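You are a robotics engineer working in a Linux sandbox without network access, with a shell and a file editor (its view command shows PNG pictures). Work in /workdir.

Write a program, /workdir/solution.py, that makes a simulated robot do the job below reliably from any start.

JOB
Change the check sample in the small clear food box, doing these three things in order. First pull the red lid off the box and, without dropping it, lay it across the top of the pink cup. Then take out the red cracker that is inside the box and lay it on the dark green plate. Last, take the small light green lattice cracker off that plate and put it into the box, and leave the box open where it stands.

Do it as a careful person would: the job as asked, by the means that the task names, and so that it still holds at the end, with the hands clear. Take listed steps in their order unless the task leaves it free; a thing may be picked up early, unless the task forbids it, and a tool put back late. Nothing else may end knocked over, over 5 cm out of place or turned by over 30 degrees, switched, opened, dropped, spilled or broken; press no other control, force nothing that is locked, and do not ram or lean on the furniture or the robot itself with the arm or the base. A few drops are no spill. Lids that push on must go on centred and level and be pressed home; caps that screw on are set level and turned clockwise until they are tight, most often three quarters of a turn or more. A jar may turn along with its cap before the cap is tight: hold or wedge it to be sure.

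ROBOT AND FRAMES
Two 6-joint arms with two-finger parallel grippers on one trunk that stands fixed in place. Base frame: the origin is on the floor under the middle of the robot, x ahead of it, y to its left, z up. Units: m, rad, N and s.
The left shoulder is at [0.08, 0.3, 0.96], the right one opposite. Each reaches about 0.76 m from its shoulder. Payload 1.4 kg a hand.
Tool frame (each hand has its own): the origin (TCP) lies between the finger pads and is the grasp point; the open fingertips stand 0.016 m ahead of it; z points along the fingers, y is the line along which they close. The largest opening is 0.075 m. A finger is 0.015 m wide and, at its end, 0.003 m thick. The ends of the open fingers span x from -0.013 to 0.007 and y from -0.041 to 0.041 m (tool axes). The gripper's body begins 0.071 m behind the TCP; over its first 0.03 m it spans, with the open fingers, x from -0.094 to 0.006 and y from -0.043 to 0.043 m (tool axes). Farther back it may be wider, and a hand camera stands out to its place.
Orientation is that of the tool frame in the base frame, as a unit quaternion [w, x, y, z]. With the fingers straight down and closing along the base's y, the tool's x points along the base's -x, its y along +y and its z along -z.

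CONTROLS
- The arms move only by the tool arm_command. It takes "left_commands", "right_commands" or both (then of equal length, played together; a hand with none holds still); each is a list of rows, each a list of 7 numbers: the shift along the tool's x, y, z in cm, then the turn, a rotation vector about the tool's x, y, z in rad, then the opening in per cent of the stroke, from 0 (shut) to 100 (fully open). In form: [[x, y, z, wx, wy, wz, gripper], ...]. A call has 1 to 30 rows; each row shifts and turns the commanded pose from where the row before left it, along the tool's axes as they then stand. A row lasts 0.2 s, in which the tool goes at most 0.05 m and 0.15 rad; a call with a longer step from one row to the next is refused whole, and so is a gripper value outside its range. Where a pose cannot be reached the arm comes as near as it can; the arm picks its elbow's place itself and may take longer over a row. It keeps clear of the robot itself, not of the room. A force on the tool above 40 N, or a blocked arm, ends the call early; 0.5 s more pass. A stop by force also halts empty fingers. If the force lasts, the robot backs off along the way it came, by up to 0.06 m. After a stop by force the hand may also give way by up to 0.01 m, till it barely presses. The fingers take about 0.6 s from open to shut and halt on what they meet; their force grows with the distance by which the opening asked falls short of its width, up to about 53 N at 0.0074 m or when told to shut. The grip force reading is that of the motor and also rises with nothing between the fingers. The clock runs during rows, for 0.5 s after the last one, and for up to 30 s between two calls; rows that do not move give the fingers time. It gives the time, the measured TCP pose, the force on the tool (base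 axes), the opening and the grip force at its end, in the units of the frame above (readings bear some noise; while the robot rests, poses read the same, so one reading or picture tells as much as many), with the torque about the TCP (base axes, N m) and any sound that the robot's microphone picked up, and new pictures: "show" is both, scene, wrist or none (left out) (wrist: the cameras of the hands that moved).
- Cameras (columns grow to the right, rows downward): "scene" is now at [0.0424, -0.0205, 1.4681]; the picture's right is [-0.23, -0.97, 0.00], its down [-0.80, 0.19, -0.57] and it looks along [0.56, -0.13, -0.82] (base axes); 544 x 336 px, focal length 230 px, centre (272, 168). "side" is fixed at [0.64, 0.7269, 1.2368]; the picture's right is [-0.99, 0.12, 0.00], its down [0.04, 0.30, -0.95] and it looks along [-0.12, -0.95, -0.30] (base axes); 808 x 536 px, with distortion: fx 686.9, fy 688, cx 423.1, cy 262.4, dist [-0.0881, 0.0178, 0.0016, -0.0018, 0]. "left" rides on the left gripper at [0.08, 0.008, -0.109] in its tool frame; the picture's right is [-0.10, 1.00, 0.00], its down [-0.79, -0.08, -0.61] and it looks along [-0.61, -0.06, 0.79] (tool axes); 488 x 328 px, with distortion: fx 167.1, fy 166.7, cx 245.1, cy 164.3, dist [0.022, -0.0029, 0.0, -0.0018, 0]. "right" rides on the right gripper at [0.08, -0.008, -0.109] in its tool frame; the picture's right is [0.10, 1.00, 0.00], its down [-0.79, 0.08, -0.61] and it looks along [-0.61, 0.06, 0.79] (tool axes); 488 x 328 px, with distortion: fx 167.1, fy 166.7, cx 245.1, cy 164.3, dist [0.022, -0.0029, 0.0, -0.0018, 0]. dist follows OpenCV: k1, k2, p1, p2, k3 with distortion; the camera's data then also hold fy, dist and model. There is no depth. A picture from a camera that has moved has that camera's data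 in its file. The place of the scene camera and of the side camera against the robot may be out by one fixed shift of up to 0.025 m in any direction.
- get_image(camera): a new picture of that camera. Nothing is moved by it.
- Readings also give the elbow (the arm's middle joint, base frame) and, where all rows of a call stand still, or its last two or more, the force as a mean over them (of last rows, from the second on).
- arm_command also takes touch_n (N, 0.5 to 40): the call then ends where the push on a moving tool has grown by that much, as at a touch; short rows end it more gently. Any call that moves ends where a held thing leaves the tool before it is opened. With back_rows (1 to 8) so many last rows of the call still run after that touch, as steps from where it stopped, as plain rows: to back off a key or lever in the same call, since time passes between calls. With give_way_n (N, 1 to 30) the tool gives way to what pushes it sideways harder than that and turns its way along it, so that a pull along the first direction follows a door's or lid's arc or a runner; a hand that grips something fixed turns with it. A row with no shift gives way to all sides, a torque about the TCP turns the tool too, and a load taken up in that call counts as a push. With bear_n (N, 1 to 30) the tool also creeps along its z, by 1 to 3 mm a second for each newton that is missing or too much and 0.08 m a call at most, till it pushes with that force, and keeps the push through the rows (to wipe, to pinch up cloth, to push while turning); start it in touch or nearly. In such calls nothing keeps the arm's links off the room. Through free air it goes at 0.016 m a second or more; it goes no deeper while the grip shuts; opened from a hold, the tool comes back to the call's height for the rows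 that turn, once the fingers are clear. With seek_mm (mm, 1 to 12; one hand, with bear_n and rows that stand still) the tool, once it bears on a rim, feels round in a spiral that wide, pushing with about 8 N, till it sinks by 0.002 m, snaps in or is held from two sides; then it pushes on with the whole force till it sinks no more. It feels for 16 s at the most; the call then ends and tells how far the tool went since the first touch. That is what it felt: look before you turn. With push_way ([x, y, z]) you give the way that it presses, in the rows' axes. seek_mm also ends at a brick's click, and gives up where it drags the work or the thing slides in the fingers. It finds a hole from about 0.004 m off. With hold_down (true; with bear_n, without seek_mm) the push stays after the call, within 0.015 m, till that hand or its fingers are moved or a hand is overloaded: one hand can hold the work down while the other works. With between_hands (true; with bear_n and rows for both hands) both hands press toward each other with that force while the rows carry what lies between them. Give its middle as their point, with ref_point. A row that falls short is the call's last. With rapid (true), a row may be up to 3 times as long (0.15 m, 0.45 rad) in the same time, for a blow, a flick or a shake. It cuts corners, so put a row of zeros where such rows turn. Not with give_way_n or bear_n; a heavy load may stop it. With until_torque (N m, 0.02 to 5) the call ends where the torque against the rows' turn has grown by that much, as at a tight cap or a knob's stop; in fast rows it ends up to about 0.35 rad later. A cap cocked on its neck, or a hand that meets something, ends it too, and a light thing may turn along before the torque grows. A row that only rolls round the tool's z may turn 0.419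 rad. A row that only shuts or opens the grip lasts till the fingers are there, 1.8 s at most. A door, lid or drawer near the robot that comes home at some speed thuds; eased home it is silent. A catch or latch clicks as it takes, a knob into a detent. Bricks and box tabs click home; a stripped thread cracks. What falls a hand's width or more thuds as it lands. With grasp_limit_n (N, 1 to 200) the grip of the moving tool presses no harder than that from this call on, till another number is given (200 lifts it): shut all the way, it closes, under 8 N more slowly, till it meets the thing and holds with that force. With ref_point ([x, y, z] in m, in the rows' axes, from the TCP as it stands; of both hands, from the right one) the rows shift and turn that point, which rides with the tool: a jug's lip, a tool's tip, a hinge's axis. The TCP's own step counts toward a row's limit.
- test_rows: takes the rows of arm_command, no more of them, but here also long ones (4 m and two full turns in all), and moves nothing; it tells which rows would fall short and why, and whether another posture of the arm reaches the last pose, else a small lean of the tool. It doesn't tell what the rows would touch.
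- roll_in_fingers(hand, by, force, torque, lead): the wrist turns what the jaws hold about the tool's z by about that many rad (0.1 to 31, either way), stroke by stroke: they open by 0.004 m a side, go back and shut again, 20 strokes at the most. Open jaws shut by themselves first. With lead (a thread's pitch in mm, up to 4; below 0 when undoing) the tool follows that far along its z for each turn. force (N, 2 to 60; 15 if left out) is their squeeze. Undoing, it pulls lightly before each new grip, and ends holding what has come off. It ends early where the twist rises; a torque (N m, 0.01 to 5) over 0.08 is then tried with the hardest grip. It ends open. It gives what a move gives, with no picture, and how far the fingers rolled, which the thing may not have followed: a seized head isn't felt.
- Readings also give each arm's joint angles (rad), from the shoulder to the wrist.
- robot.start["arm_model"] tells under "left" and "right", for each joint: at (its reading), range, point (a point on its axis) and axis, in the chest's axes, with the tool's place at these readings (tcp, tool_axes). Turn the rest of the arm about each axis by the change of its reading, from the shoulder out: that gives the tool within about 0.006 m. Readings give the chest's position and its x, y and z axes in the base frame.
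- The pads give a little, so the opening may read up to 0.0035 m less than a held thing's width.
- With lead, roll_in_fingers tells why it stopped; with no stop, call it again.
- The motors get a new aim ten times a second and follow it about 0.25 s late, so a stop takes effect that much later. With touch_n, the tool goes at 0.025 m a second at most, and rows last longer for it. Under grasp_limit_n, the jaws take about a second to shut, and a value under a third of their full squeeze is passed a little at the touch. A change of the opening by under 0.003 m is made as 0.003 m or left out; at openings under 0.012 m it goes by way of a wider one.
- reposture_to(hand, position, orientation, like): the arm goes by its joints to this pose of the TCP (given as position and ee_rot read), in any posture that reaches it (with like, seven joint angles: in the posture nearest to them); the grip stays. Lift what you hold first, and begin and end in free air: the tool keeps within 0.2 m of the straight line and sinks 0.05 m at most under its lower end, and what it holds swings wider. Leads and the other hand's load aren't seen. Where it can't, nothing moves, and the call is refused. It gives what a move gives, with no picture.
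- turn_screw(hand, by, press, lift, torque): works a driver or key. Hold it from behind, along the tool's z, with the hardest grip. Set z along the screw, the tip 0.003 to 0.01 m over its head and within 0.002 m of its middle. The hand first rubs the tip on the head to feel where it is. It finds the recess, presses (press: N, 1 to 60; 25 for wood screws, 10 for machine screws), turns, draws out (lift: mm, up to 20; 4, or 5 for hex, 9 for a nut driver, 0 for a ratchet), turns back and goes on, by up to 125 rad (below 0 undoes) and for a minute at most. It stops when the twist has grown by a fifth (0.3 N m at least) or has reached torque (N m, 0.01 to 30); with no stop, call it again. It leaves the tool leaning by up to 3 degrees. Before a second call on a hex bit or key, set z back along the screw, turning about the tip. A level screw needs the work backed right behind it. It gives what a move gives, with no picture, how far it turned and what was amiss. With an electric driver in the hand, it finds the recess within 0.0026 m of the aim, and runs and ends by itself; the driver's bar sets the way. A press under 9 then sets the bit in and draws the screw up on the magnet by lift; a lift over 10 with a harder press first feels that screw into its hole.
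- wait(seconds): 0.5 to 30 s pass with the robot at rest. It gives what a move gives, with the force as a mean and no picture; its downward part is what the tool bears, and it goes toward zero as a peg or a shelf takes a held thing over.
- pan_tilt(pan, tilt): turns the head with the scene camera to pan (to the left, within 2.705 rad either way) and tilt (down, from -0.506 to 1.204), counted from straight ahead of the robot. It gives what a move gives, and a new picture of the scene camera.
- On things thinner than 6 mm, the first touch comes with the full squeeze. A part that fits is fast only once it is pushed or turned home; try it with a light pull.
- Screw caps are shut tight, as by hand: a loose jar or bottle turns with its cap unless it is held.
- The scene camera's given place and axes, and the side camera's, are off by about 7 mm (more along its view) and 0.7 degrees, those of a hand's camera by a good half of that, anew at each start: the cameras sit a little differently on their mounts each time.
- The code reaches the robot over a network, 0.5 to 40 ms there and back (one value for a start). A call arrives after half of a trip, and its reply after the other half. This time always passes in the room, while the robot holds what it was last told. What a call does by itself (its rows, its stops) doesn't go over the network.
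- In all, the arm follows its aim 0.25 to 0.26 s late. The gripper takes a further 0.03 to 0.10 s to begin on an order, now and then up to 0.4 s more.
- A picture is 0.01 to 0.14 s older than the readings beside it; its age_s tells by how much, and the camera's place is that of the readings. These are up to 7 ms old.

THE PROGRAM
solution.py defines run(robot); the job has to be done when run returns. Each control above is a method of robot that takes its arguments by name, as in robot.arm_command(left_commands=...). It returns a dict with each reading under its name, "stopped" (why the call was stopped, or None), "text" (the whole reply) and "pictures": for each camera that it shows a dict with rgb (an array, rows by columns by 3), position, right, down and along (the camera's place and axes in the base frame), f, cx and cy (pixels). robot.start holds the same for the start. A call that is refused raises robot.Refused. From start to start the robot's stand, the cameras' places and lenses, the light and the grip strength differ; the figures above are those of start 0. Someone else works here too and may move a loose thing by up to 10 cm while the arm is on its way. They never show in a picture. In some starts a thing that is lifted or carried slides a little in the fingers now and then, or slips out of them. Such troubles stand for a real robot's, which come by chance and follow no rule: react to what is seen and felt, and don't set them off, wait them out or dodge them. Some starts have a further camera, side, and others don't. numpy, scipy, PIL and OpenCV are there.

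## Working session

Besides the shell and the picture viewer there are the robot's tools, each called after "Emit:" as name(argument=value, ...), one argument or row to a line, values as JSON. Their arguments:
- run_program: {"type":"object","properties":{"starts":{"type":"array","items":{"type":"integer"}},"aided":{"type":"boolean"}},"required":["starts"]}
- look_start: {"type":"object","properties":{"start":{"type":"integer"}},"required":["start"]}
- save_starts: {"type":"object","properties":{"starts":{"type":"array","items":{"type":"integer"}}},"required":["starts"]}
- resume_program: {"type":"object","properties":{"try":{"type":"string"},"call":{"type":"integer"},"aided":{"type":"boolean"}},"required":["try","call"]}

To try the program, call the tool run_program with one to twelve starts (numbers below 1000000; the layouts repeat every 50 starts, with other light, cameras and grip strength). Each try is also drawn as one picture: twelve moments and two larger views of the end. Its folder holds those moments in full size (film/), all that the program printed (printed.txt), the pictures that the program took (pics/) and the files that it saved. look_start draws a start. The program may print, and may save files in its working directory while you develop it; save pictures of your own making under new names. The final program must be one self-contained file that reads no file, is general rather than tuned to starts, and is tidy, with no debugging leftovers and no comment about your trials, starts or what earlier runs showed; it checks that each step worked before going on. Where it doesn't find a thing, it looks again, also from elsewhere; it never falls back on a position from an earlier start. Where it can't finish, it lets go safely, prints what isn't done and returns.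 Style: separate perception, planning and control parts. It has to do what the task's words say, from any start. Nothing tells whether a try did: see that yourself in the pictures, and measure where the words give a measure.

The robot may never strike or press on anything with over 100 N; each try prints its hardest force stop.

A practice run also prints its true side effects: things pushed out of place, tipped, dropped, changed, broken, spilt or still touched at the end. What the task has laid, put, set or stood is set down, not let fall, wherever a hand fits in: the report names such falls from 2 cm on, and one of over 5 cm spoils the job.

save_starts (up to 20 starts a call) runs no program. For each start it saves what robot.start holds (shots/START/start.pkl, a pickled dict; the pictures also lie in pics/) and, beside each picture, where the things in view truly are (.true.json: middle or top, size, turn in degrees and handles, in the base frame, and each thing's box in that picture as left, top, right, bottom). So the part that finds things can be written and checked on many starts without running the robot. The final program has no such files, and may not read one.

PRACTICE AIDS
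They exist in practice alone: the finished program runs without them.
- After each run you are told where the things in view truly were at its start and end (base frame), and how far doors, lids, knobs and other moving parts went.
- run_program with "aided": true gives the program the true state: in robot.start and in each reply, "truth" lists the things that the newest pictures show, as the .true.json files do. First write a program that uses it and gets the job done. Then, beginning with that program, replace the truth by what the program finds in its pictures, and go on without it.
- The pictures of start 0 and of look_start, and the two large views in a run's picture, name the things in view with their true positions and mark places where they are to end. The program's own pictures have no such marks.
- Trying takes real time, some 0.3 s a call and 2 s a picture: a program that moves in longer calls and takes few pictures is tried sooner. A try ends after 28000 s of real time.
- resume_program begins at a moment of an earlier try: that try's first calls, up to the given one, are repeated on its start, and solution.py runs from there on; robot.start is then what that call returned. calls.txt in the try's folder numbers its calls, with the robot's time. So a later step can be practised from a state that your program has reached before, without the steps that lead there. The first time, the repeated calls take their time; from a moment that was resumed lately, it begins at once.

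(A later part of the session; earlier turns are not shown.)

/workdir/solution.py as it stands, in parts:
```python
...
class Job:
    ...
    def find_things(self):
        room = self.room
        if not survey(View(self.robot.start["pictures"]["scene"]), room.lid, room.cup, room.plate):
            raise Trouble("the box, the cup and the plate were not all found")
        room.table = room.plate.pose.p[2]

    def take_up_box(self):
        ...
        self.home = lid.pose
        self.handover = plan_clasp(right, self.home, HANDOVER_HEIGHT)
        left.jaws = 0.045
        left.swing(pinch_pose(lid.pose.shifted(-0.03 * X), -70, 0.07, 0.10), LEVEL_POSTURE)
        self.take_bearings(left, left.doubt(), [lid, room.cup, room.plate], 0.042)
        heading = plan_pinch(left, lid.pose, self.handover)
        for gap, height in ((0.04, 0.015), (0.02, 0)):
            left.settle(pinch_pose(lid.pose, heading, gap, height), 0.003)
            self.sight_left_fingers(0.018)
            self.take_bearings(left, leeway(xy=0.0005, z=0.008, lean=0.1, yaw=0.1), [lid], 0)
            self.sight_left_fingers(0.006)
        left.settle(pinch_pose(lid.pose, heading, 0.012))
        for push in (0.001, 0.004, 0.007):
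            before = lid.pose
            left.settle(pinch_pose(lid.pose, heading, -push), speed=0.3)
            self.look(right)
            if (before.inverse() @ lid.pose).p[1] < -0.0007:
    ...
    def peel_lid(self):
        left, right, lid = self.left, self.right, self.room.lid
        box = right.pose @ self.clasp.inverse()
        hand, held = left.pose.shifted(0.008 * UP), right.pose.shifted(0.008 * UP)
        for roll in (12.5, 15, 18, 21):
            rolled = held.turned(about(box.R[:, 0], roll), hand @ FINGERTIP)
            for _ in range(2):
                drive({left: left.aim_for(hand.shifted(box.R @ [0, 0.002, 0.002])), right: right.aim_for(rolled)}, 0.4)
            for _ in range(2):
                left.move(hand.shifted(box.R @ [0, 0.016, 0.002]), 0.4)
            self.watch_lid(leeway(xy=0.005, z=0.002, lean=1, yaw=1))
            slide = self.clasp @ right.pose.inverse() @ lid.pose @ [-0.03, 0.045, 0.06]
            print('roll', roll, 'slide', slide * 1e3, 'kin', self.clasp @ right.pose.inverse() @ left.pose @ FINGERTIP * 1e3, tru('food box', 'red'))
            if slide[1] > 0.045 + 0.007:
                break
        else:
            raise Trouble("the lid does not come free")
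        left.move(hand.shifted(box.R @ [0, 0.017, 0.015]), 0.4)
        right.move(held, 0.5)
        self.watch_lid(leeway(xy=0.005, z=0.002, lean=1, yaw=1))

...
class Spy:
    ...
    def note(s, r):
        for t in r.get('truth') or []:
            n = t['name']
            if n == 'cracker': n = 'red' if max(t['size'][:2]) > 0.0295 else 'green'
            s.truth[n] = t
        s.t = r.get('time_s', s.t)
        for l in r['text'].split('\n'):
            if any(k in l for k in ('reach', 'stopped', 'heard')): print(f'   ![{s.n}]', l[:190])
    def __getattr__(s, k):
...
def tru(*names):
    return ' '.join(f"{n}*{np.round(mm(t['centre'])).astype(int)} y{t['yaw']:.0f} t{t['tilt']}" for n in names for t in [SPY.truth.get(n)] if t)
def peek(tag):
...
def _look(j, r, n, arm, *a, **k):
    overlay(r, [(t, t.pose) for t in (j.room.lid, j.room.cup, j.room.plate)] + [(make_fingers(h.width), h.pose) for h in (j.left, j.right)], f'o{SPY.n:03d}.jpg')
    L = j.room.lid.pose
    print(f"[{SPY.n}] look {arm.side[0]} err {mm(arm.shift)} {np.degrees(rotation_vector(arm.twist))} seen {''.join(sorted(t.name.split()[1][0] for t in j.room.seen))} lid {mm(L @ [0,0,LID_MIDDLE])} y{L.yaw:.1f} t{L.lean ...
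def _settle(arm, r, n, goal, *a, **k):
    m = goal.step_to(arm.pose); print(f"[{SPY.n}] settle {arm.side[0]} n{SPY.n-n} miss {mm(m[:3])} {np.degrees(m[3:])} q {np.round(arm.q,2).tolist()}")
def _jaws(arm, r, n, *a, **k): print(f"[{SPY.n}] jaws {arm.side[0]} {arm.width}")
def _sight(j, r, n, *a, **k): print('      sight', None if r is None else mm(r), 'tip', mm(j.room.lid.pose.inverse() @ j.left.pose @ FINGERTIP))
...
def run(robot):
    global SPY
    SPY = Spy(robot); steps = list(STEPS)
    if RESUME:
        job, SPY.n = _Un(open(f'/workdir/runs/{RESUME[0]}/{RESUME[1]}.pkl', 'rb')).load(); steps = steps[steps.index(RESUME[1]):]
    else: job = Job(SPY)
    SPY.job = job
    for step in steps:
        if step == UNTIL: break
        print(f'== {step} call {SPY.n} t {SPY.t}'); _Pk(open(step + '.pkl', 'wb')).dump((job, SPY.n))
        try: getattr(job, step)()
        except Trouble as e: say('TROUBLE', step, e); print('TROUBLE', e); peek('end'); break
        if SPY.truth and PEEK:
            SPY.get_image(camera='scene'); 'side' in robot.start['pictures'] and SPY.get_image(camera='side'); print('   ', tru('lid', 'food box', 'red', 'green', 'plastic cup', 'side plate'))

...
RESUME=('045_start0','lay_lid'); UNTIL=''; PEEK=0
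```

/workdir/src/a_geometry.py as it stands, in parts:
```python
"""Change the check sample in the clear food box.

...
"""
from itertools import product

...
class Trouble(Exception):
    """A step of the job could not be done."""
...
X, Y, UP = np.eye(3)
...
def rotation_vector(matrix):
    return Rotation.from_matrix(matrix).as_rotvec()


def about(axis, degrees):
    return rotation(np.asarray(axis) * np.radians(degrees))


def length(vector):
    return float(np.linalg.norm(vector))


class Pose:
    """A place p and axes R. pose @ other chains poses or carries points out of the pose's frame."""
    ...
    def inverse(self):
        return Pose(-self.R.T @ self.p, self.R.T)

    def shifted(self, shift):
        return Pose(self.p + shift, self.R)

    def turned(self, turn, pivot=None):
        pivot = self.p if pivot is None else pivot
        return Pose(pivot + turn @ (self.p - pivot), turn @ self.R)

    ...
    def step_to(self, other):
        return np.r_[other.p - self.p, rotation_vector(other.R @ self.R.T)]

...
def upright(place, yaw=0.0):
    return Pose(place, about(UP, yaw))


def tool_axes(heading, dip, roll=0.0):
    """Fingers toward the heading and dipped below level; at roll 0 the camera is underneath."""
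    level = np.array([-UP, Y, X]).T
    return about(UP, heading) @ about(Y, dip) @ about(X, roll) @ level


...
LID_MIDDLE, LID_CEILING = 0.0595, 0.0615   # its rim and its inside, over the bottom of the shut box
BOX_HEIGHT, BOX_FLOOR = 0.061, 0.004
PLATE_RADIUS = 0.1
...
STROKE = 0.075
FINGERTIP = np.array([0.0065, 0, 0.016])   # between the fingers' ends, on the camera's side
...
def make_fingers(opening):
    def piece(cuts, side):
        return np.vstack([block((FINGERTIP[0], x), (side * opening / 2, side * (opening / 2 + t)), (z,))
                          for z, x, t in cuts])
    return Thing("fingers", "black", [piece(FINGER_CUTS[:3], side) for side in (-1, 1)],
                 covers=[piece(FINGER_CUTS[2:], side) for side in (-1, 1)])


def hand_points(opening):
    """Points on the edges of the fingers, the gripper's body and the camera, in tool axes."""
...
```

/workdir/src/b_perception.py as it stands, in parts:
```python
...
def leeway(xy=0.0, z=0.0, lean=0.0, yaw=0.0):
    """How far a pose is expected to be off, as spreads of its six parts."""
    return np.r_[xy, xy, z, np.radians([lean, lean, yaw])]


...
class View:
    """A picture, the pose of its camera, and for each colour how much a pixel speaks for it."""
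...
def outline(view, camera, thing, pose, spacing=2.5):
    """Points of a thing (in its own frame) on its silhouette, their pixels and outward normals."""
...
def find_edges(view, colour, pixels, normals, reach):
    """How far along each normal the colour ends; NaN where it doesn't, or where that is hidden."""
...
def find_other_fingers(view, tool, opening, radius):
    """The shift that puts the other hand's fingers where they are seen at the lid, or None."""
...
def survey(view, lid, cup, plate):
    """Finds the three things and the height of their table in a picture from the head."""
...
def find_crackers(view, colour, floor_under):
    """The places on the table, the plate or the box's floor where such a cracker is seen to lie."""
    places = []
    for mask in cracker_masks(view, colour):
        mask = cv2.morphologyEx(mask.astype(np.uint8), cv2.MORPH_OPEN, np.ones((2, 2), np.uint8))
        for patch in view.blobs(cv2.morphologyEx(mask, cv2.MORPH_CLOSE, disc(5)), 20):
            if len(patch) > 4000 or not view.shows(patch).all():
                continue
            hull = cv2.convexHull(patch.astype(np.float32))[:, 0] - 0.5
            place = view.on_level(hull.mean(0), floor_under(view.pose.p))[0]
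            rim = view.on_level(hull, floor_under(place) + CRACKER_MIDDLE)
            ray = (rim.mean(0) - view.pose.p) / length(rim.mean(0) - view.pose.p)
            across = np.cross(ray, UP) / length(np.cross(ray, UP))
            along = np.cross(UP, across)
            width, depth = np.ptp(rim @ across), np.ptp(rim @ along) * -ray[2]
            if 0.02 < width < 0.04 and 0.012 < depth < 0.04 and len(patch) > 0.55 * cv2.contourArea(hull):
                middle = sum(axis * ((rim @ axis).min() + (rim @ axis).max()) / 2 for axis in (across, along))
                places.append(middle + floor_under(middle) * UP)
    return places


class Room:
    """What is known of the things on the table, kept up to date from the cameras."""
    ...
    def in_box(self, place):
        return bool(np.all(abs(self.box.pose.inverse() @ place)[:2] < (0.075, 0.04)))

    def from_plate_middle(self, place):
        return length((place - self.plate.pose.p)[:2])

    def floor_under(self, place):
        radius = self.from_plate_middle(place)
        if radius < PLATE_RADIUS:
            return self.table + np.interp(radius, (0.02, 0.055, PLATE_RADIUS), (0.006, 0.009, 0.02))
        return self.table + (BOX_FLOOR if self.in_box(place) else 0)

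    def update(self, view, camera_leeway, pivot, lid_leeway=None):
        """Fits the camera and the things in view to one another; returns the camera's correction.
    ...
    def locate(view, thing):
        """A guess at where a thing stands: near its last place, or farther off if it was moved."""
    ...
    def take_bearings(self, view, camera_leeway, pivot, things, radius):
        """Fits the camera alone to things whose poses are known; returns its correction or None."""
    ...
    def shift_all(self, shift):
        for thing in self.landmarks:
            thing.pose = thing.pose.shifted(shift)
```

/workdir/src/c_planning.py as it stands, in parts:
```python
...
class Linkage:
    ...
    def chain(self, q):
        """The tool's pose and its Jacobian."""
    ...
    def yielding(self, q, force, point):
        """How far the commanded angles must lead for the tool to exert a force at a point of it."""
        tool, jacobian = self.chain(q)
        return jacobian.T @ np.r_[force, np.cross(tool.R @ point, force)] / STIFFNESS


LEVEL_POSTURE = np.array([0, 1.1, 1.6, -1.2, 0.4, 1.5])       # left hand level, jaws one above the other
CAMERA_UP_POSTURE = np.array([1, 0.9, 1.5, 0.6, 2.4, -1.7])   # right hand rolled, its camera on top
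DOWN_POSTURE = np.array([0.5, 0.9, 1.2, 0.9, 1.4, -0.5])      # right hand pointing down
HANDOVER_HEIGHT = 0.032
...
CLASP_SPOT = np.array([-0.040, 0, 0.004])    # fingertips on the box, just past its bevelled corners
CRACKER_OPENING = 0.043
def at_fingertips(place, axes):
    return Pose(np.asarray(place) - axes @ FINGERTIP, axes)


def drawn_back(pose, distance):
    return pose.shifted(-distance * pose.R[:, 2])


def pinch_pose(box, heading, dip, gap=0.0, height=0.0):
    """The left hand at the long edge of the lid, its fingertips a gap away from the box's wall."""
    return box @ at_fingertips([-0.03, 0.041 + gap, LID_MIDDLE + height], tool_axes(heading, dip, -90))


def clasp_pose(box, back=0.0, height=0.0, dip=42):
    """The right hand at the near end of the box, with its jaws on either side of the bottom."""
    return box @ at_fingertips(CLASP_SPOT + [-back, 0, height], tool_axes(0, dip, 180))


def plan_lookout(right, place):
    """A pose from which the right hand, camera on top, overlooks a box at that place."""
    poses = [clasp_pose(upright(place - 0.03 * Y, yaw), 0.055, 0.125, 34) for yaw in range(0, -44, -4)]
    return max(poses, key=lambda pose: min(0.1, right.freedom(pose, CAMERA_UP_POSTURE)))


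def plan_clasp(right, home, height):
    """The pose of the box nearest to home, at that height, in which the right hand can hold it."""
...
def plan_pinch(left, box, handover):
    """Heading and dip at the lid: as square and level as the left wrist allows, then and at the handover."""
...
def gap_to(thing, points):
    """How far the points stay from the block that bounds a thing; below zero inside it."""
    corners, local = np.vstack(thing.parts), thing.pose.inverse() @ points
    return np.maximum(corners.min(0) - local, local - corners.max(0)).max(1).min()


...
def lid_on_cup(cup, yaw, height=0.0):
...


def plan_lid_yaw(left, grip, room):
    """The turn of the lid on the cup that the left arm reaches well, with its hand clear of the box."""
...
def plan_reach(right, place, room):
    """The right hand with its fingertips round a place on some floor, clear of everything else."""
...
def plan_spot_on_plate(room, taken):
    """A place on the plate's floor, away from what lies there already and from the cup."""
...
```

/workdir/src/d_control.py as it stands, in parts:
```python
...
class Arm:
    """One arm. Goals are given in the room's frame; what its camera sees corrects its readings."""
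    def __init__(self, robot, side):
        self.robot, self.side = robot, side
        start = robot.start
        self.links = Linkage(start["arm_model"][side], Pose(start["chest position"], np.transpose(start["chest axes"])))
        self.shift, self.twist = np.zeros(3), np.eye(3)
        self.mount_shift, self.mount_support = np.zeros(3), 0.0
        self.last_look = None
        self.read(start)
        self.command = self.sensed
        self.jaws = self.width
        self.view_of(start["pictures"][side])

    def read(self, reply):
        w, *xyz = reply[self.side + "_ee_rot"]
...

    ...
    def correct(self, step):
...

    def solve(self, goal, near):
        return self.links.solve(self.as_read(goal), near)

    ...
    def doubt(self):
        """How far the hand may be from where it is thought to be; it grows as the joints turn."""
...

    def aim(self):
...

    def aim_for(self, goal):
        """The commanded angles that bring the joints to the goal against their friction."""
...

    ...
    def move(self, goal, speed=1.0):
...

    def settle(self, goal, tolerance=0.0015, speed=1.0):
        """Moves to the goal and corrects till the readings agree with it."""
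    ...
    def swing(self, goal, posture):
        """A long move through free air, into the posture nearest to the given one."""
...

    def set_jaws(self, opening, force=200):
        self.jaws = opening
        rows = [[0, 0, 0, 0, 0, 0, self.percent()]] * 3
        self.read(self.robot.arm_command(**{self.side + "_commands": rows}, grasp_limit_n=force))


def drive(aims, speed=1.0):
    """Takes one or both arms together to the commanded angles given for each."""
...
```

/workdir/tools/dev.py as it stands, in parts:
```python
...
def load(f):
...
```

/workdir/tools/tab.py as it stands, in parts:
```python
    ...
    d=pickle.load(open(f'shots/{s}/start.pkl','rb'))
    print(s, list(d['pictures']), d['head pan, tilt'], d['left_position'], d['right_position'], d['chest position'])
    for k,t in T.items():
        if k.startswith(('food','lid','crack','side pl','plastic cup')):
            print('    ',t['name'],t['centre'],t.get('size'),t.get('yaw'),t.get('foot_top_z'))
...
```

```bash
cd /workdir && cat > src/e_job.py <<'E'

# ----------------------------------------------------------------------------------------- job

LID_GRIP = (0.011, 0.02)         # openings at which the jaws hold the lid's rim,
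BOX_GRIP = (0.068, 0.0747)       # the bottom of the box,
CRACKER_GRIP = (0.018, 0.036)    # and a cracker
CRACKER_FORCE = 5
HOVER = 0.09

HELD_STILL = leeway(xy=0.002, z=0.002, lean=0.4, yaw=1)    # leeways of the lid in the left hand
SLID = leeway(xy=0.005, z=0.002, lean=1, yaw=1)
CARRIED = leeway(xy=0.01, z=0.01, lean=4, yaw=4)


def require(condition, trouble):
    if not condition:
        raise Trouble(trouble)


def attempt(step, recover, tries):
    """Does a step; where it goes wrong, recovers and does it again."""
    for left in reversed(range(tries)):
        try:
            return step()
        except Trouble as trouble:
            if not left:
                raise
            print(f"Trying again: {trouble}.")
            recover()


class Job:
    def __init__(self, robot):
        self.robot = robot
        self.left, self.right = Arm(robot, "left"), Arm(robot, "right")
        self.room = Room()
        self.home = None     # where the box stood
        self.grip = None     # the left hand against the lid, while it holds it
        self.clasp = None    # the right hand against the box, while it holds it
        self.crackers = {}   # where each was last seen or let go

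    # Looking

    def look(self, lid_leeway=None, doubt=None):
        """Updates the room, and the right hand's place in it, from that hand's camera."""
        right = self.right
        view = right.view()
        right.correct(self.room.update(view, right.doubt() if doubt is None else doubt, right.pose.p, lid_leeway))
        if self.room.seen:
            right.last_look = right.q
        return view

    def take_left_bearings(self, doubt, things, radius):
        view = self.left.view()
        step = self.room.take_bearings(view, doubt, self.left.pose.p, things, radius)
        if step is not None:
            self.left.correct(step)
        return view

    def sight_left_fingers(self, radius):
        shift = find_other_fingers(self.look(), self.left.pose, self.left.width, radius)
        if shift is not None:
            self.left.correct(np.r_[shift, 0, 0, 0])
        return shift

    def watch_lid(self, lid_leeway):
        """Checks that the left hand still has the lid, and sees how it sits in the fingers."""
        lid = self.room.lid
        require(self.left.holds(LID_GRIP), "the lid has slipped from the left hand")
        lid.pose = self.left.pose @ self.grip.inverse()
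        self.look(lid_leeway)
        self.grip = lid.pose.inverse() @ self.left.pose

    def head_views(self):
        """Views from the head: as it stands, then turned to either side."""
        pan, tilt = self.robot.start["head pan, tilt"]
        for turn, nod in ((0, 0), (0.3, 0), (-0.3, 0), (0, -0.25)):
            yield View(self.robot.pan_tilt(pan=pan + turn, tilt=tilt + nod)["pictures"]["scene"])

    def find_things(self):
        room = self.room
        views = chain([View(self.robot.start["pictures"]["scene"])], self.head_views())
        require(any(survey(view, room.lid, room.cup, room.plate) for view in views),
                "the box, the cup and the plate were not all found")
        self.right.move(self.right.pose.shifted([-0.02, 0, 0.06]))
        self.right.swing(plan_lookout(self.right, room.lid.pose.p), CAMERA_UP_POSTURE)
        self.look(doubt=leeway(xy=0.03, z=0.02, lean=3, yaw=3))
        share = -0.6 * self.right.shift    # of the disagreement, most lies with the head's camera
        room.shift_all(share)
        self.right.correct(np.r_[share, 0, 0, 0])

    # The lid

    def open_box(self):
        self.pinch_lid()
        self.clasp_box()
        self.pull_lid()
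        self.peel_lid()

    def pinch_lid(self):
        """Takes the shut box by the edge of its lid and lifts it to where the right hand can reach it."""
        left, right, room, lid = self.left, self.right, self.room, self.room.lid
        right.settle(plan_lookout(right, lid.pose.p), 0.01)
        left.jaws = 0.045
        left.swing(pinch_pose(lid.pose.shifted(-0.03 * X), -70, 2, 0.07, 0.10), LEVEL_POSTURE)
        stand = lid.pose
        self.look()
        require(lid in room.seen, "the lid is not in sight")
        require(length(lid.pose.p - stand.p) < 0.015, "the box has been moved")
        self.home = self.home or lid.pose
        handover = plan_clasp(right, self.home, HANDOVER_HEIGHT)
        heading, dip = plan_pinch(left, lid.pose, handover)
        self.take_left_bearings(left.doubt(), [lid, room.cup, room.plate], 0.042)
        for gap, height in ((0.04, 0.015), (0.02, 0)):
            left.settle(pinch_pose(lid.pose, heading, dip, gap, height), 0.003)
            self.sight_left_fingers(0.018)
            require(length(lid.pose.p - stand.p) < 0.015, "the box has been moved")
            self.take_left_bearings(leeway(xy=0.0005, z=0.008, lean=0.1, yaw=0.1), [lid], 0)
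            self.sight_left_fingers(0.006)
        left.settle(pinch_pose(lid.pose, heading, dip, 0.012))
        for push in (0.001, 0.004, 0.007):
            before = lid.pose
            left.settle(pinch_pose(lid.pose, heading, dip, -push), speed=0.3)
            self.look()
            if (before.inverse() @ lid.pose).p[1] < -0.0007:
                break
        left.set_jaws(0)
        require(left.holds(LID_GRIP), "the left hand has missed the lid's edge")
        self.grip = lid.pose.inverse() @ left.pose
        room.landmarks.remove(lid)
        left.move(left.pose.shifted(0.015 * UP), 0.5)
        for _ in range(2):
            left.settle(handover @ self.grip, 0.003, 0.5)
            self.watch_lid(CARRIED)
        require(lid in room.seen and lid.pose.p[2] > room.table + 0.02, "the box has not come up with the hand")

    def clasp_box(self):
        right, lid = self.right, self.room.lid
        for back, height in ((0.06, 0.05), (0.032, 0), (0.018, 0)):
            right.settle(clasp_pose(lid.pose, back, height), 0.003 if back > 0.02 else 0.001)
            self.watch_lid(HELD_STILL)
        for _ in range(3):
            right.settle(clasp_pose(lid.pose), speed=0.3)
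            self.watch_lid(HELD_STILL)
            if (lid.pose.inverse() @ right.pose @ FINGERTIP)[0] > CLASP_SPOT[0] - 0.002:
                break
        right.set_jaws(0)
        require(right.holds(BOX_GRIP), "the right hand has missed the box")
        self.watch_lid(HELD_STILL)
        self.clasp = lid.pose.inverse() @ right.pose

    def pull_lid(self):
        """Both hands pull, harder step by step, till the lid's seal lets go."""
        left, right = self.left, self.right
        way = self.room.lid.pose.R @ [0.05, 0.2, 1]
        pulls = {left: (way, np.array([0, 0, 0.012])), right: (-way, np.array([0, -0.025, 0.01]))}
        rest = {arm: (arm.q, arm.aim()) for arm in pulls}
        for force in range(6, 37, 2):
            reply = drive({arm: aim + force * arm.links.yielding(q, *pulls[arm]) for arm, (q, aim) in rest.items()}, 0.3)
            if "pop" in reply["text"] or reply["stopped"]:
                break
        drive({arm: aim for arm, (_, aim) in rest.items()}, 0.5)
        require(left.holds(LID_GRIP) and right.holds(BOX_GRIP), "a hand has slipped off in the pull")

    def peel_lid(self):
        """Rolls the box away under the lid till its far rim is out, and slides the lid aside."""
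        left, right, lid = self.left, self.right, self.room.lid
        box = right.pose @ self.clasp.inverse()
        hand, held = left.pose.shifted(0.008 * UP), right.pose.shifted(0.008 * UP)
        for roll in (12.5, 15, 18, 21):
            rolled = held.turned(about(box.R[:, 0], roll), hand @ FINGERTIP)
            for _ in range(2):
                drive({left: left.aim_for(hand.shifted(box.R @ [0, 0.002, 0.002])), right: right.aim_for(rolled)}, 0.4)
            for _ in range(2):
                left.move(hand.shifted(box.R @ [0, 0.016, 0.002]), 0.4)
            self.watch_lid(SLID)
            if (self.clasp @ right.pose.inverse() @ lid.pose @ [-0.03, 0.045, 0.06])[1] > 0.045 + 0.007:
                break
        else:
            raise Trouble("the lid does not come free")
        left.move(hand.shifted(box.R @ [0, 0.017, 0.015]), 0.4)
        right.move(held, 0.5)
        self.watch_lid(SLID)

    def lower_box(self, lid_offsets):
        """Stands the clasped box on the table, with the lid following it at the given offsets."""
        left, right = self.left, self.right
        stand = plan_clasp(right, self.home, 0)
        for height, offset in zip((0.02, 0.005), lid_offsets):
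            box = stand.shifted(height * UP)
            aims = {right: box @ self.clasp}
            if left.holds(LID_GRIP):
                aims[left] = box @ Pose(offset) @ self.grip
            for _ in range(2):
                drive({arm: arm.aim_for(goal) for arm, goal in aims.items()}, 0.4)
            if left in aims:
                self.watch_lid(SLID)
        return stand

    def release_box(self, stand):
        """The box sticks even in open jaws; the flap of the lid holds it back as they draw off."""
        left, right = self.left, self.right
        held = right.pose
        for back in (0.02, 0.026, 0.032):
            right.set_jaws(STROKE)
            right.move(held.shifted(stand.R @ [-back, 0, 0.001]), 0.3)
            right.set_jaws(0.069)
            if right.width < 0.0705:
                break
            if left.holds(LID_GRIP):
                left.move(left.pose.shifted(-0.005 * UP), 0.3)
        else:
            raise Trouble("the box sticks in the right hand")
        self.clasp = None
        right.jaws = STROKE
        right.move(held.shifted(stand.R @ [-0.05, 0, 0.06]), 0.5)

    def set_box_back(self):
        left, room = self.left, self.room
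        stand = room.box.pose = self.lower_box(([0, 0.014, 0.014], [0, 0.014, 0.011]))
        self.release_box(stand)
        left.move(left.pose.shifted(stand.R @ [0, 0.003, 0.025]), 0.4)
        left.move(left.pose.shifted(stand.R @ [0.02, 0.015, 0.03]), 0.5)
        self.right.move(clasp_pose(stand, 0.06, 0.14, 34))

    def lay_lid(self):
        left, right, room, lid, cup = self.left, self.right, self.room, self.room.lid, self.room.cup
        right.move(at_fingertips(cup.pose.p + [-0.2, -0.02, 0.17], tool_axes(-12, 28, 180)))
        self.watch_lid(CARRIED)
        require(cup in room.seen, "the cup is not in sight")
        for _ in range(3):
            place, yaw = cup.pose.p, plan_lid_yaw(left, self.grip, room)
            left.settle(lid_on_cup(cup.pose, yaw, 0.03) @ self.grip, 0.003, 0.6)
            self.watch_lid(CARRIED)
            if length(cup.pose.p - place) < 0.012:
                break
        room.landmarks.remove(cup)
        left.settle(lid_on_cup(cup.pose, yaw, 0.012) @ self.grip, 0.002, 0.5)
        self.watch_lid(CARRIED)
        left.settle(lid_on_cup(cup.pose, yaw, 0.005) @ self.grip, 0.001, 0.4)
        left.move(lid_on_cup(cup.pose, yaw, -0.004) @ self.grip, 0.3)
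        self.watch_lid(CARRIED)
        left.set_jaws(0.034)
        self.grip = None
        left.move(left.pose.shifted(lid.pose.R @ [0, 0.03, 0]), 0.4)
        left.move(left.pose.shifted([-0.02, 0.06, 0.05]))
        left.move(pinch_pose(room.box.pose, -66, 2, 0.12, 0.11))
        self.look(CARRIED)
        resting = lid_on_cup(cup.pose, lid.pose.yaw)
        require(lid in room.seen and lid.pose.lean < 8 and length(lid.pose.p - resting.p) < 0.02,
                "the lid does not lie on the cup")
        lid.pose = upright(np.r_[lid.pose.p[:2], resting.p[2]], lid.pose.yaw)
        room.landmarks += [lid, room.box]

    def put_down(self):
        """Stands what the hands hold of the box on the table, and takes them away from it."""
        left, right, room, lid = self.left, self.right, self.room, self.room.lid
        if right.holds(BOX_GRIP):
            self.release_box(self.lower_box(([0, 0, 0], [0, 0, 0])))
        else:
            right.set_jaws(STROKE)
            if right.pose.p[2] < room.table + 0.1:
                right.move(drawn_back(right.pose, 0.04), 0.5)
        right.move(plan_lookout(right, lid.pose.p))
        if left.holds(LID_GRIP):
            left.settle(self.home.shifted(0.002 * UP) @ self.grip, 0.003, 0.5)
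            lid.pose = self.home
        left.set_jaws(0.045)
        left.move(left.pose.shifted(lid.pose.R @ [0, 0.04, 0]), 0.5)
        self.grip = self.clasp = None
        if lid not in room.landmarks:
            lid.pose = upright(np.r_[lid.pose.p[:2], room.table], lid.pose.yaw)
            room.landmarks.append(lid)
        self.look()

    # The crackers

    def overview(self):
        return at_fingertips(self.room.plate.pose.p + [-0.03, 0, 0.16], tool_axes(50, 70))

    def turn_to_crackers(self):
        right, room = self.right, self.room
        right.move(right.pose.shifted([-0.02, -0.03, 0.03]))
        right.swing(self.overview(), DOWN_POSTURE)
        right.last_look = None
        self.look()
        right.jaws = CRACKER_OPENING
        self.crackers = {"red": room.box.pose @ (BOX_FLOOR * UP), "green": room.plate.pose.p + 0.006 * UP}

    def travel(self, goal):
        """Moves the right hand across the table, higher up where the lid or the box is in the way."""
        right, room = self.right, self.room
        way = [Pose(place, goal.R) @ hand_points(right.width) for place in np.linspace(right.pose.p, goal.p, 12)]
        if min(gap_to(thing, points) for thing in (room.lid, room.box) for points in way[1:-1]) < 0.008:
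            right.move(right.pose.shifted(0.05 * UP))
            right.move(goal.shifted(0.05 * UP))
        right.settle(goal, 0.004, 0.7)

    def spot(self, view, colour):
        """Notes where the view shows the cracker: in the box, on the plate, or near its last place."""
        room, last = self.room, self.crackers[colour]
        places = [place for place in find_crackers(view, colour, room.floor_under) if room.in_box(place)
                  or room.from_plate_middle(place) < PLATE_RADIUS or length(place - last) < 0.12]
        if places:
            self.crackers[colour] = min(places, key=lambda place: length(place - last))
        return bool(places)

    def find_cracker(self, colour):
        """Looks for a cracker from where the hand is, then from elsewhere, and returns its place."""
        room = self.room
        if not self.spot(self.look(), colour):
            middles = (room.box.pose @ (BOX_FLOOR * UP), room.plate.pose.p + 0.006 * UP)
            for lookout in [drawn_back(plan_reach(self.right, place, room), 0.13) for place in middles] + [self.overview()]:
                self.travel(lookout)
                if self.spot(self.look(), colour):
                    break
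            else:
                self.right.move(self.overview().shifted([-0.06, -0.12, 0.04]))
                for view in self.head_views():
                    room.update(view, leeway(xy=0.02, z=0.02, lean=1, yaw=1), view.pose.p)
                    if self.spot(view, colour):
                        break
                else:
                    raise Trouble(f"the {colour} cracker is nowhere to be seen")
        return self.crackers[colour]

    def hover_over(self, place, locate):
        """Brings the hand over a place that is looked at anew till it keeps still; returns the pose down there."""
        for _ in range(5):
            self.travel(drawn_back(plan_reach(self.right, place, self.room), HOVER))
            aimed, poised, place = place, self.right.q, locate()
            if length(place - aimed) < 0.01 and poised is self.right.q:
                return plan_reach(self.right, place, self.room)
        raise Trouble("the hand finds no steady aim")

    def pick_cracker(self, colour):
        right = self.right
        pose = self.hover_over(self.crackers[colour], lambda: self.find_cracker(colour))
        for back in (0.07, 0.02):
            place = self.crackers[colour]
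            right.settle(drawn_back(pose, back), 0.002, 0.6)
            if self.spot(self.look(), colour):
                require(length(self.crackers[colour] - place) < 0.015, f"the {colour} cracker has moved")
                pose = pose.shifted(self.crackers[colour] - place)
        right.settle(pose, 0.002, 0.4)
        right.set_jaws(0, CRACKER_FORCE)
        require(right.holds(CRACKER_GRIP), f"the fingers have missed the {colour} cracker")
        right.move(drawn_back(right.pose, HOVER), 0.5)

    def lay_cracker(self, colour, choose_spot):
        right = self.right

        def look_ahead():
            require(right.holds(CRACKER_GRIP), f"the {colour} cracker has slipped from the fingers")
            view = self.look()
            if colour == "red":
                self.spot(view, "green")
            return choose_spot()

        pose = self.hover_over(choose_spot(), look_ahead)
        spot = choose_spot()
        right.settle(drawn_back(pose, 0.07), 0.002, 0.6)
        require(length(look_ahead() - spot) < 0.02, "the place for the cracker has moved")
        right.settle(drawn_back(pose, 0.015), 0.003, 0.5)
        right.settle(pose, 0.002, 0.3)
        right.set_jaws(CRACKER_OPENING)
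        self.crackers[colour] = spot
        right.move(drawn_back(right.pose, HOVER), 0.5)

    def rise(self):
        right = self.right
        if not right.holds(CRACKER_GRIP):
            right.set_jaws(CRACKER_OPENING)
        height = right.pose.p[2] - self.room.table
        right.move(drawn_back(right.pose, max(0, 0.11 - height)), 0.5)

    def move_cracker(self, colour, choose_spot, arrived):
        def step():
            if not self.right.holds(CRACKER_GRIP):
                self.pick_cracker(colour)
            self.lay_cracker(colour, choose_spot)
            require(arrived(self.find_cracker(colour)), f"the {colour} cracker is not in its place")
        attempt(step, self.rise, 6)

    def take_out_red(self):
        room = self.room
        self.move_cracker("red", lambda: plan_spot_on_plate(room, self.crackers["green"]),
                          lambda place: room.from_plate_middle(place) < 0.08)

    def put_in_green(self):
        room = self.room
        self.move_cracker("green", lambda: room.box.pose @ (BOX_FLOOR * UP), room.in_box)

    def finish(self):
        self.travel(self.overview())


def run(robot):
    job = Job(robot)
    job.find_things()
    attempt(job.open_box, job.put_down, 4)
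    job.set_box_back()
    job.lay_lid()
    job.turn_to_crackers()
    job.take_out_red()
    job.put_in_green()
    job.finish()
E
python3 - <<'E'
d=open('/workdir/src/d_control.py').read()
d=d.replace('''    def solve(self, goal, near):''','''    def holds(self, openings):
        return self.jaws == 0 and openings[0] < self.width < openings[1]

    def solve(self, goal, near):''',1)
open('/workdir/src/d_control.py','w').write(d)
a=open('/workdir/src/a_geometry.py').read()
a=a.replace('import product','import chain, product')
open('/workdir/src/a_geometry.py','w').write(a)
b=open('/workdir/src/b_perception.py').read()
b=b.replace('''                places.append(middle + floor_under(middle) * UP)
''','''                if all(length(middle[:2] - other[:2]) > 0.02 for other in places):
                    places.append(middle + floor_under(middle) * UP)
''')
open('/workdir/src/b_perception.py','w').write(b)
E
cat > src/z_dev.py <<'E'


# ---- development harness (not part of the final program)
import pickle, os, functools
np.set_printoptions(precision=1, suppress=True, linewidth=200)
_say = print
def log(*a):
    with open('log.txt', 'a') as f: _say(*a, file=f)
def print(*a): _say(*a); log('PRINT', *a)
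class Spy:
    def __init__(s, robot): s.r = robot; s.n = 0; s.truth = {}; s.start = robot.start; s.Refused = robot.Refused; s.t = 0; s.note(robot.start)
    def note(s, r):
        for t in r.get('truth') or []:
            n = t['name']
            if n == 'cracker': n = 'red' if max(t['size']) > 0.0295 else 'green'
            s.truth[n] = t
        s.t = r.get('time_s', s.t)
        for l in r['text'].split('\n'):
            if any(k in l for k in ('reach', 'stopped', 'heard')): log(f'   ![{s.n}]', l[:170])
    def __getattr__(s, k):
        def f(**kw):
            r = getattr(s.r, k)(**kw); s.n += 1; s.note(r); return r
        return f
SPY = None
def mm(v): return np.asarray(v) * 1e3
def tru(*names):
    return ' '.join(f"{n}*{np.round(mm(t['centre'])).astype(int)} y{t['yaw']:.0f} t{t['tilt']}" for n in names for t in [SPY.truth.get(n)] if t)
def wrap(cls, name, after):
    f = getattr(cls, name)
    @functools.wraps(f)
    def g(self, *a, **k):
        n = SPY.n; r = f(self, *a, **k); after(self, r, n, *a, **k); return r
    setattr(cls, name, g)
def overlay(v, items, name, sc=2):
    im = cv2.resize(v.rgb[..., ::-1].astype(np.uint8), None, fx=sc, fy=sc, interpolation=cv2.INTER_CUBIC)
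    for th, pose in items:
        if pose is None: continue
        pts, px, n = outline(v, v.pose, th, pose)
        if not len(px): continue
        for p, k in zip(px, find_edges(v, th.colour, px, n, 2)):
            if abs(p).max() < 2000: cv2.circle(im, tuple(int(x) for x in (p + .5) * sc), 1, (255, 255, 0) if abs(k) < 1.2 else (255, 0, 255), -1)
    cv2.imwrite(name, im)
def _look(j, r, n, *a, arm=None, **k):
    arm = arm or j.right; R = j.room
    overlay(r, [(t, t.pose) for t in (R.lid, R.cup, R.plate, R.box)] + [(make_fingers(h.width), h.pose) for h in (j.left, j.right)], f'o{SPY.n:03d}.jpg')
    L = R.lid.pose; head = f"[{SPY.n}] look {arm.side[0]} err {mm(arm.shift)} {np.degrees(rotation_vector(arm.twist))} seen {''.join(sorted(t.name.split()[1][0] for t in R.seen))}"
    if j.crackers: log(head, f"box {mm(R.box.pose.p)} y{R.box.pose.yaw:.1f} plate {mm(R.plate.pose.p[:2])} tip {mm(arm.pose @ [0,0,0.014])} {tru('food box')}")
    else: log(head, f"lid {mm(L @ [0,0,LID_MIDDLE])} y{L.yaw:.1f} t{L.lean:.1f} tip {mm(L.inverse() @ arm.pose @ FINGERTIP)} cup {mm(R.cup.pose.p[:2])} {tru('lid')}")
def _settle(arm, r, n, goal, *a, **k):
    m = goal.step_to(arm.pose); log(f"[{SPY.n}] settle {arm.side[0]} n{SPY.n-n} miss {mm(m[:3])} {np.degrees(m[3:])} q {np.round(arm.q,2).tolist()}")
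def _jaws(arm, r, n, *a, **k): log(f"[{SPY.n}] jaws {arm.side[0]} {arm.width}")
def _sight(j, r, n, *a, **k): log('      sight', None if r is None else mm(r), 'tip', mm(j.room.lid.pose.inverse() @ j.left.pose @ FINGERTIP))
def _spot(j, r, n, view, c): log('      spot', c, r, mm(j.crackers[c]), tru(c))
wrap(Job, 'look', _look); wrap(Job, 'take_left_bearings', lambda j, *a, **k: _look(j, *a, arm=j.left, **k)); wrap(Arm, 'settle', _settle); wrap(Arm, 'set_jaws', _jaws); wrap(Job, 'sight_left_fingers', _sight); wrap(Job, 'spot', _spot)
class _Pk(pickle.Pickler):
    def persistent_id(s, o):
        if isinstance(o, Spy): return 'spy'
        if isinstance(o, type) and o.__name__ in globals() and globals()[o.__name__] is o and o.__module__ == Job.__module__: return o.__name__
class _Un(pickle.Unpickler):
    def persistent_load(s, k): return SPY if k == 'spy' else globals()[k]
class Until(BaseException): pass
STEPS = "find_things pinch_lid clasp_box pull_lid peel_lid set_box_back lay_lid turn_to_crackers take_out_red put_in_green finish".split()
def _step(name):
    f = getattr(Job, name)
    def g(self, *a, **k):
        if name == UNTIL: raise Until
        log(f'== {name} call {SPY.n} t {SPY.t}')
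        if not os.path.exists(name + '.pkl'): _Pk(open(name + '.pkl', 'wb')).dump((self, SPY.n))
        r = f(self, *a, **k)
        if SPY.truth and PEEK:
            SPY.get_image(camera='scene'); log('   ', tru('lid', 'food box', 'red', 'green', 'plastic cup', 'side plate'))
        return r
    setattr(Job, name, g)
for _n in STEPS + ['put_down']: _step(_n)
_run = run
def run(robot):
    global SPY
    SPY = Spy(robot)
    try:
        if RESUME:
            job, SPY.n = _Un(open(f'/workdir/runs/{RESUME[0]}/{RESUME[1]}.pkl', 'rb')).load()
            for step in STEPS[STEPS.index(RESUME[1]):]: getattr(job, step)()
        else: _run(SPY)
    except Trouble as e: print('TROUBLE', e)
    except Until: pass
    log('end call', SPY.n, 't', SPY.t)
E
./dev.sh None "" 1; python3 -c "
import pickle; s=pickle.load(open('/workdir/shots/0/start.pkl','rb')); print(list(s.keys()))"
```

```text
['stopped', 'text', 'time_s', 'left_position', 'left_ee_rot', 'left_contact_force', 'left_moment', 'left_width', 'left_gripper_force', 'left_joint angles', 'left_elbow', 'right_position', 'right_ee_rot', 'right_contact_force', 'right_moment', 'right_width', 'right_gripper_force', 'right_joint angles', 'right_elbow', 'chest position', 'chest axes', 'head pan, tilt', 'pictures', 'arm_model']
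```

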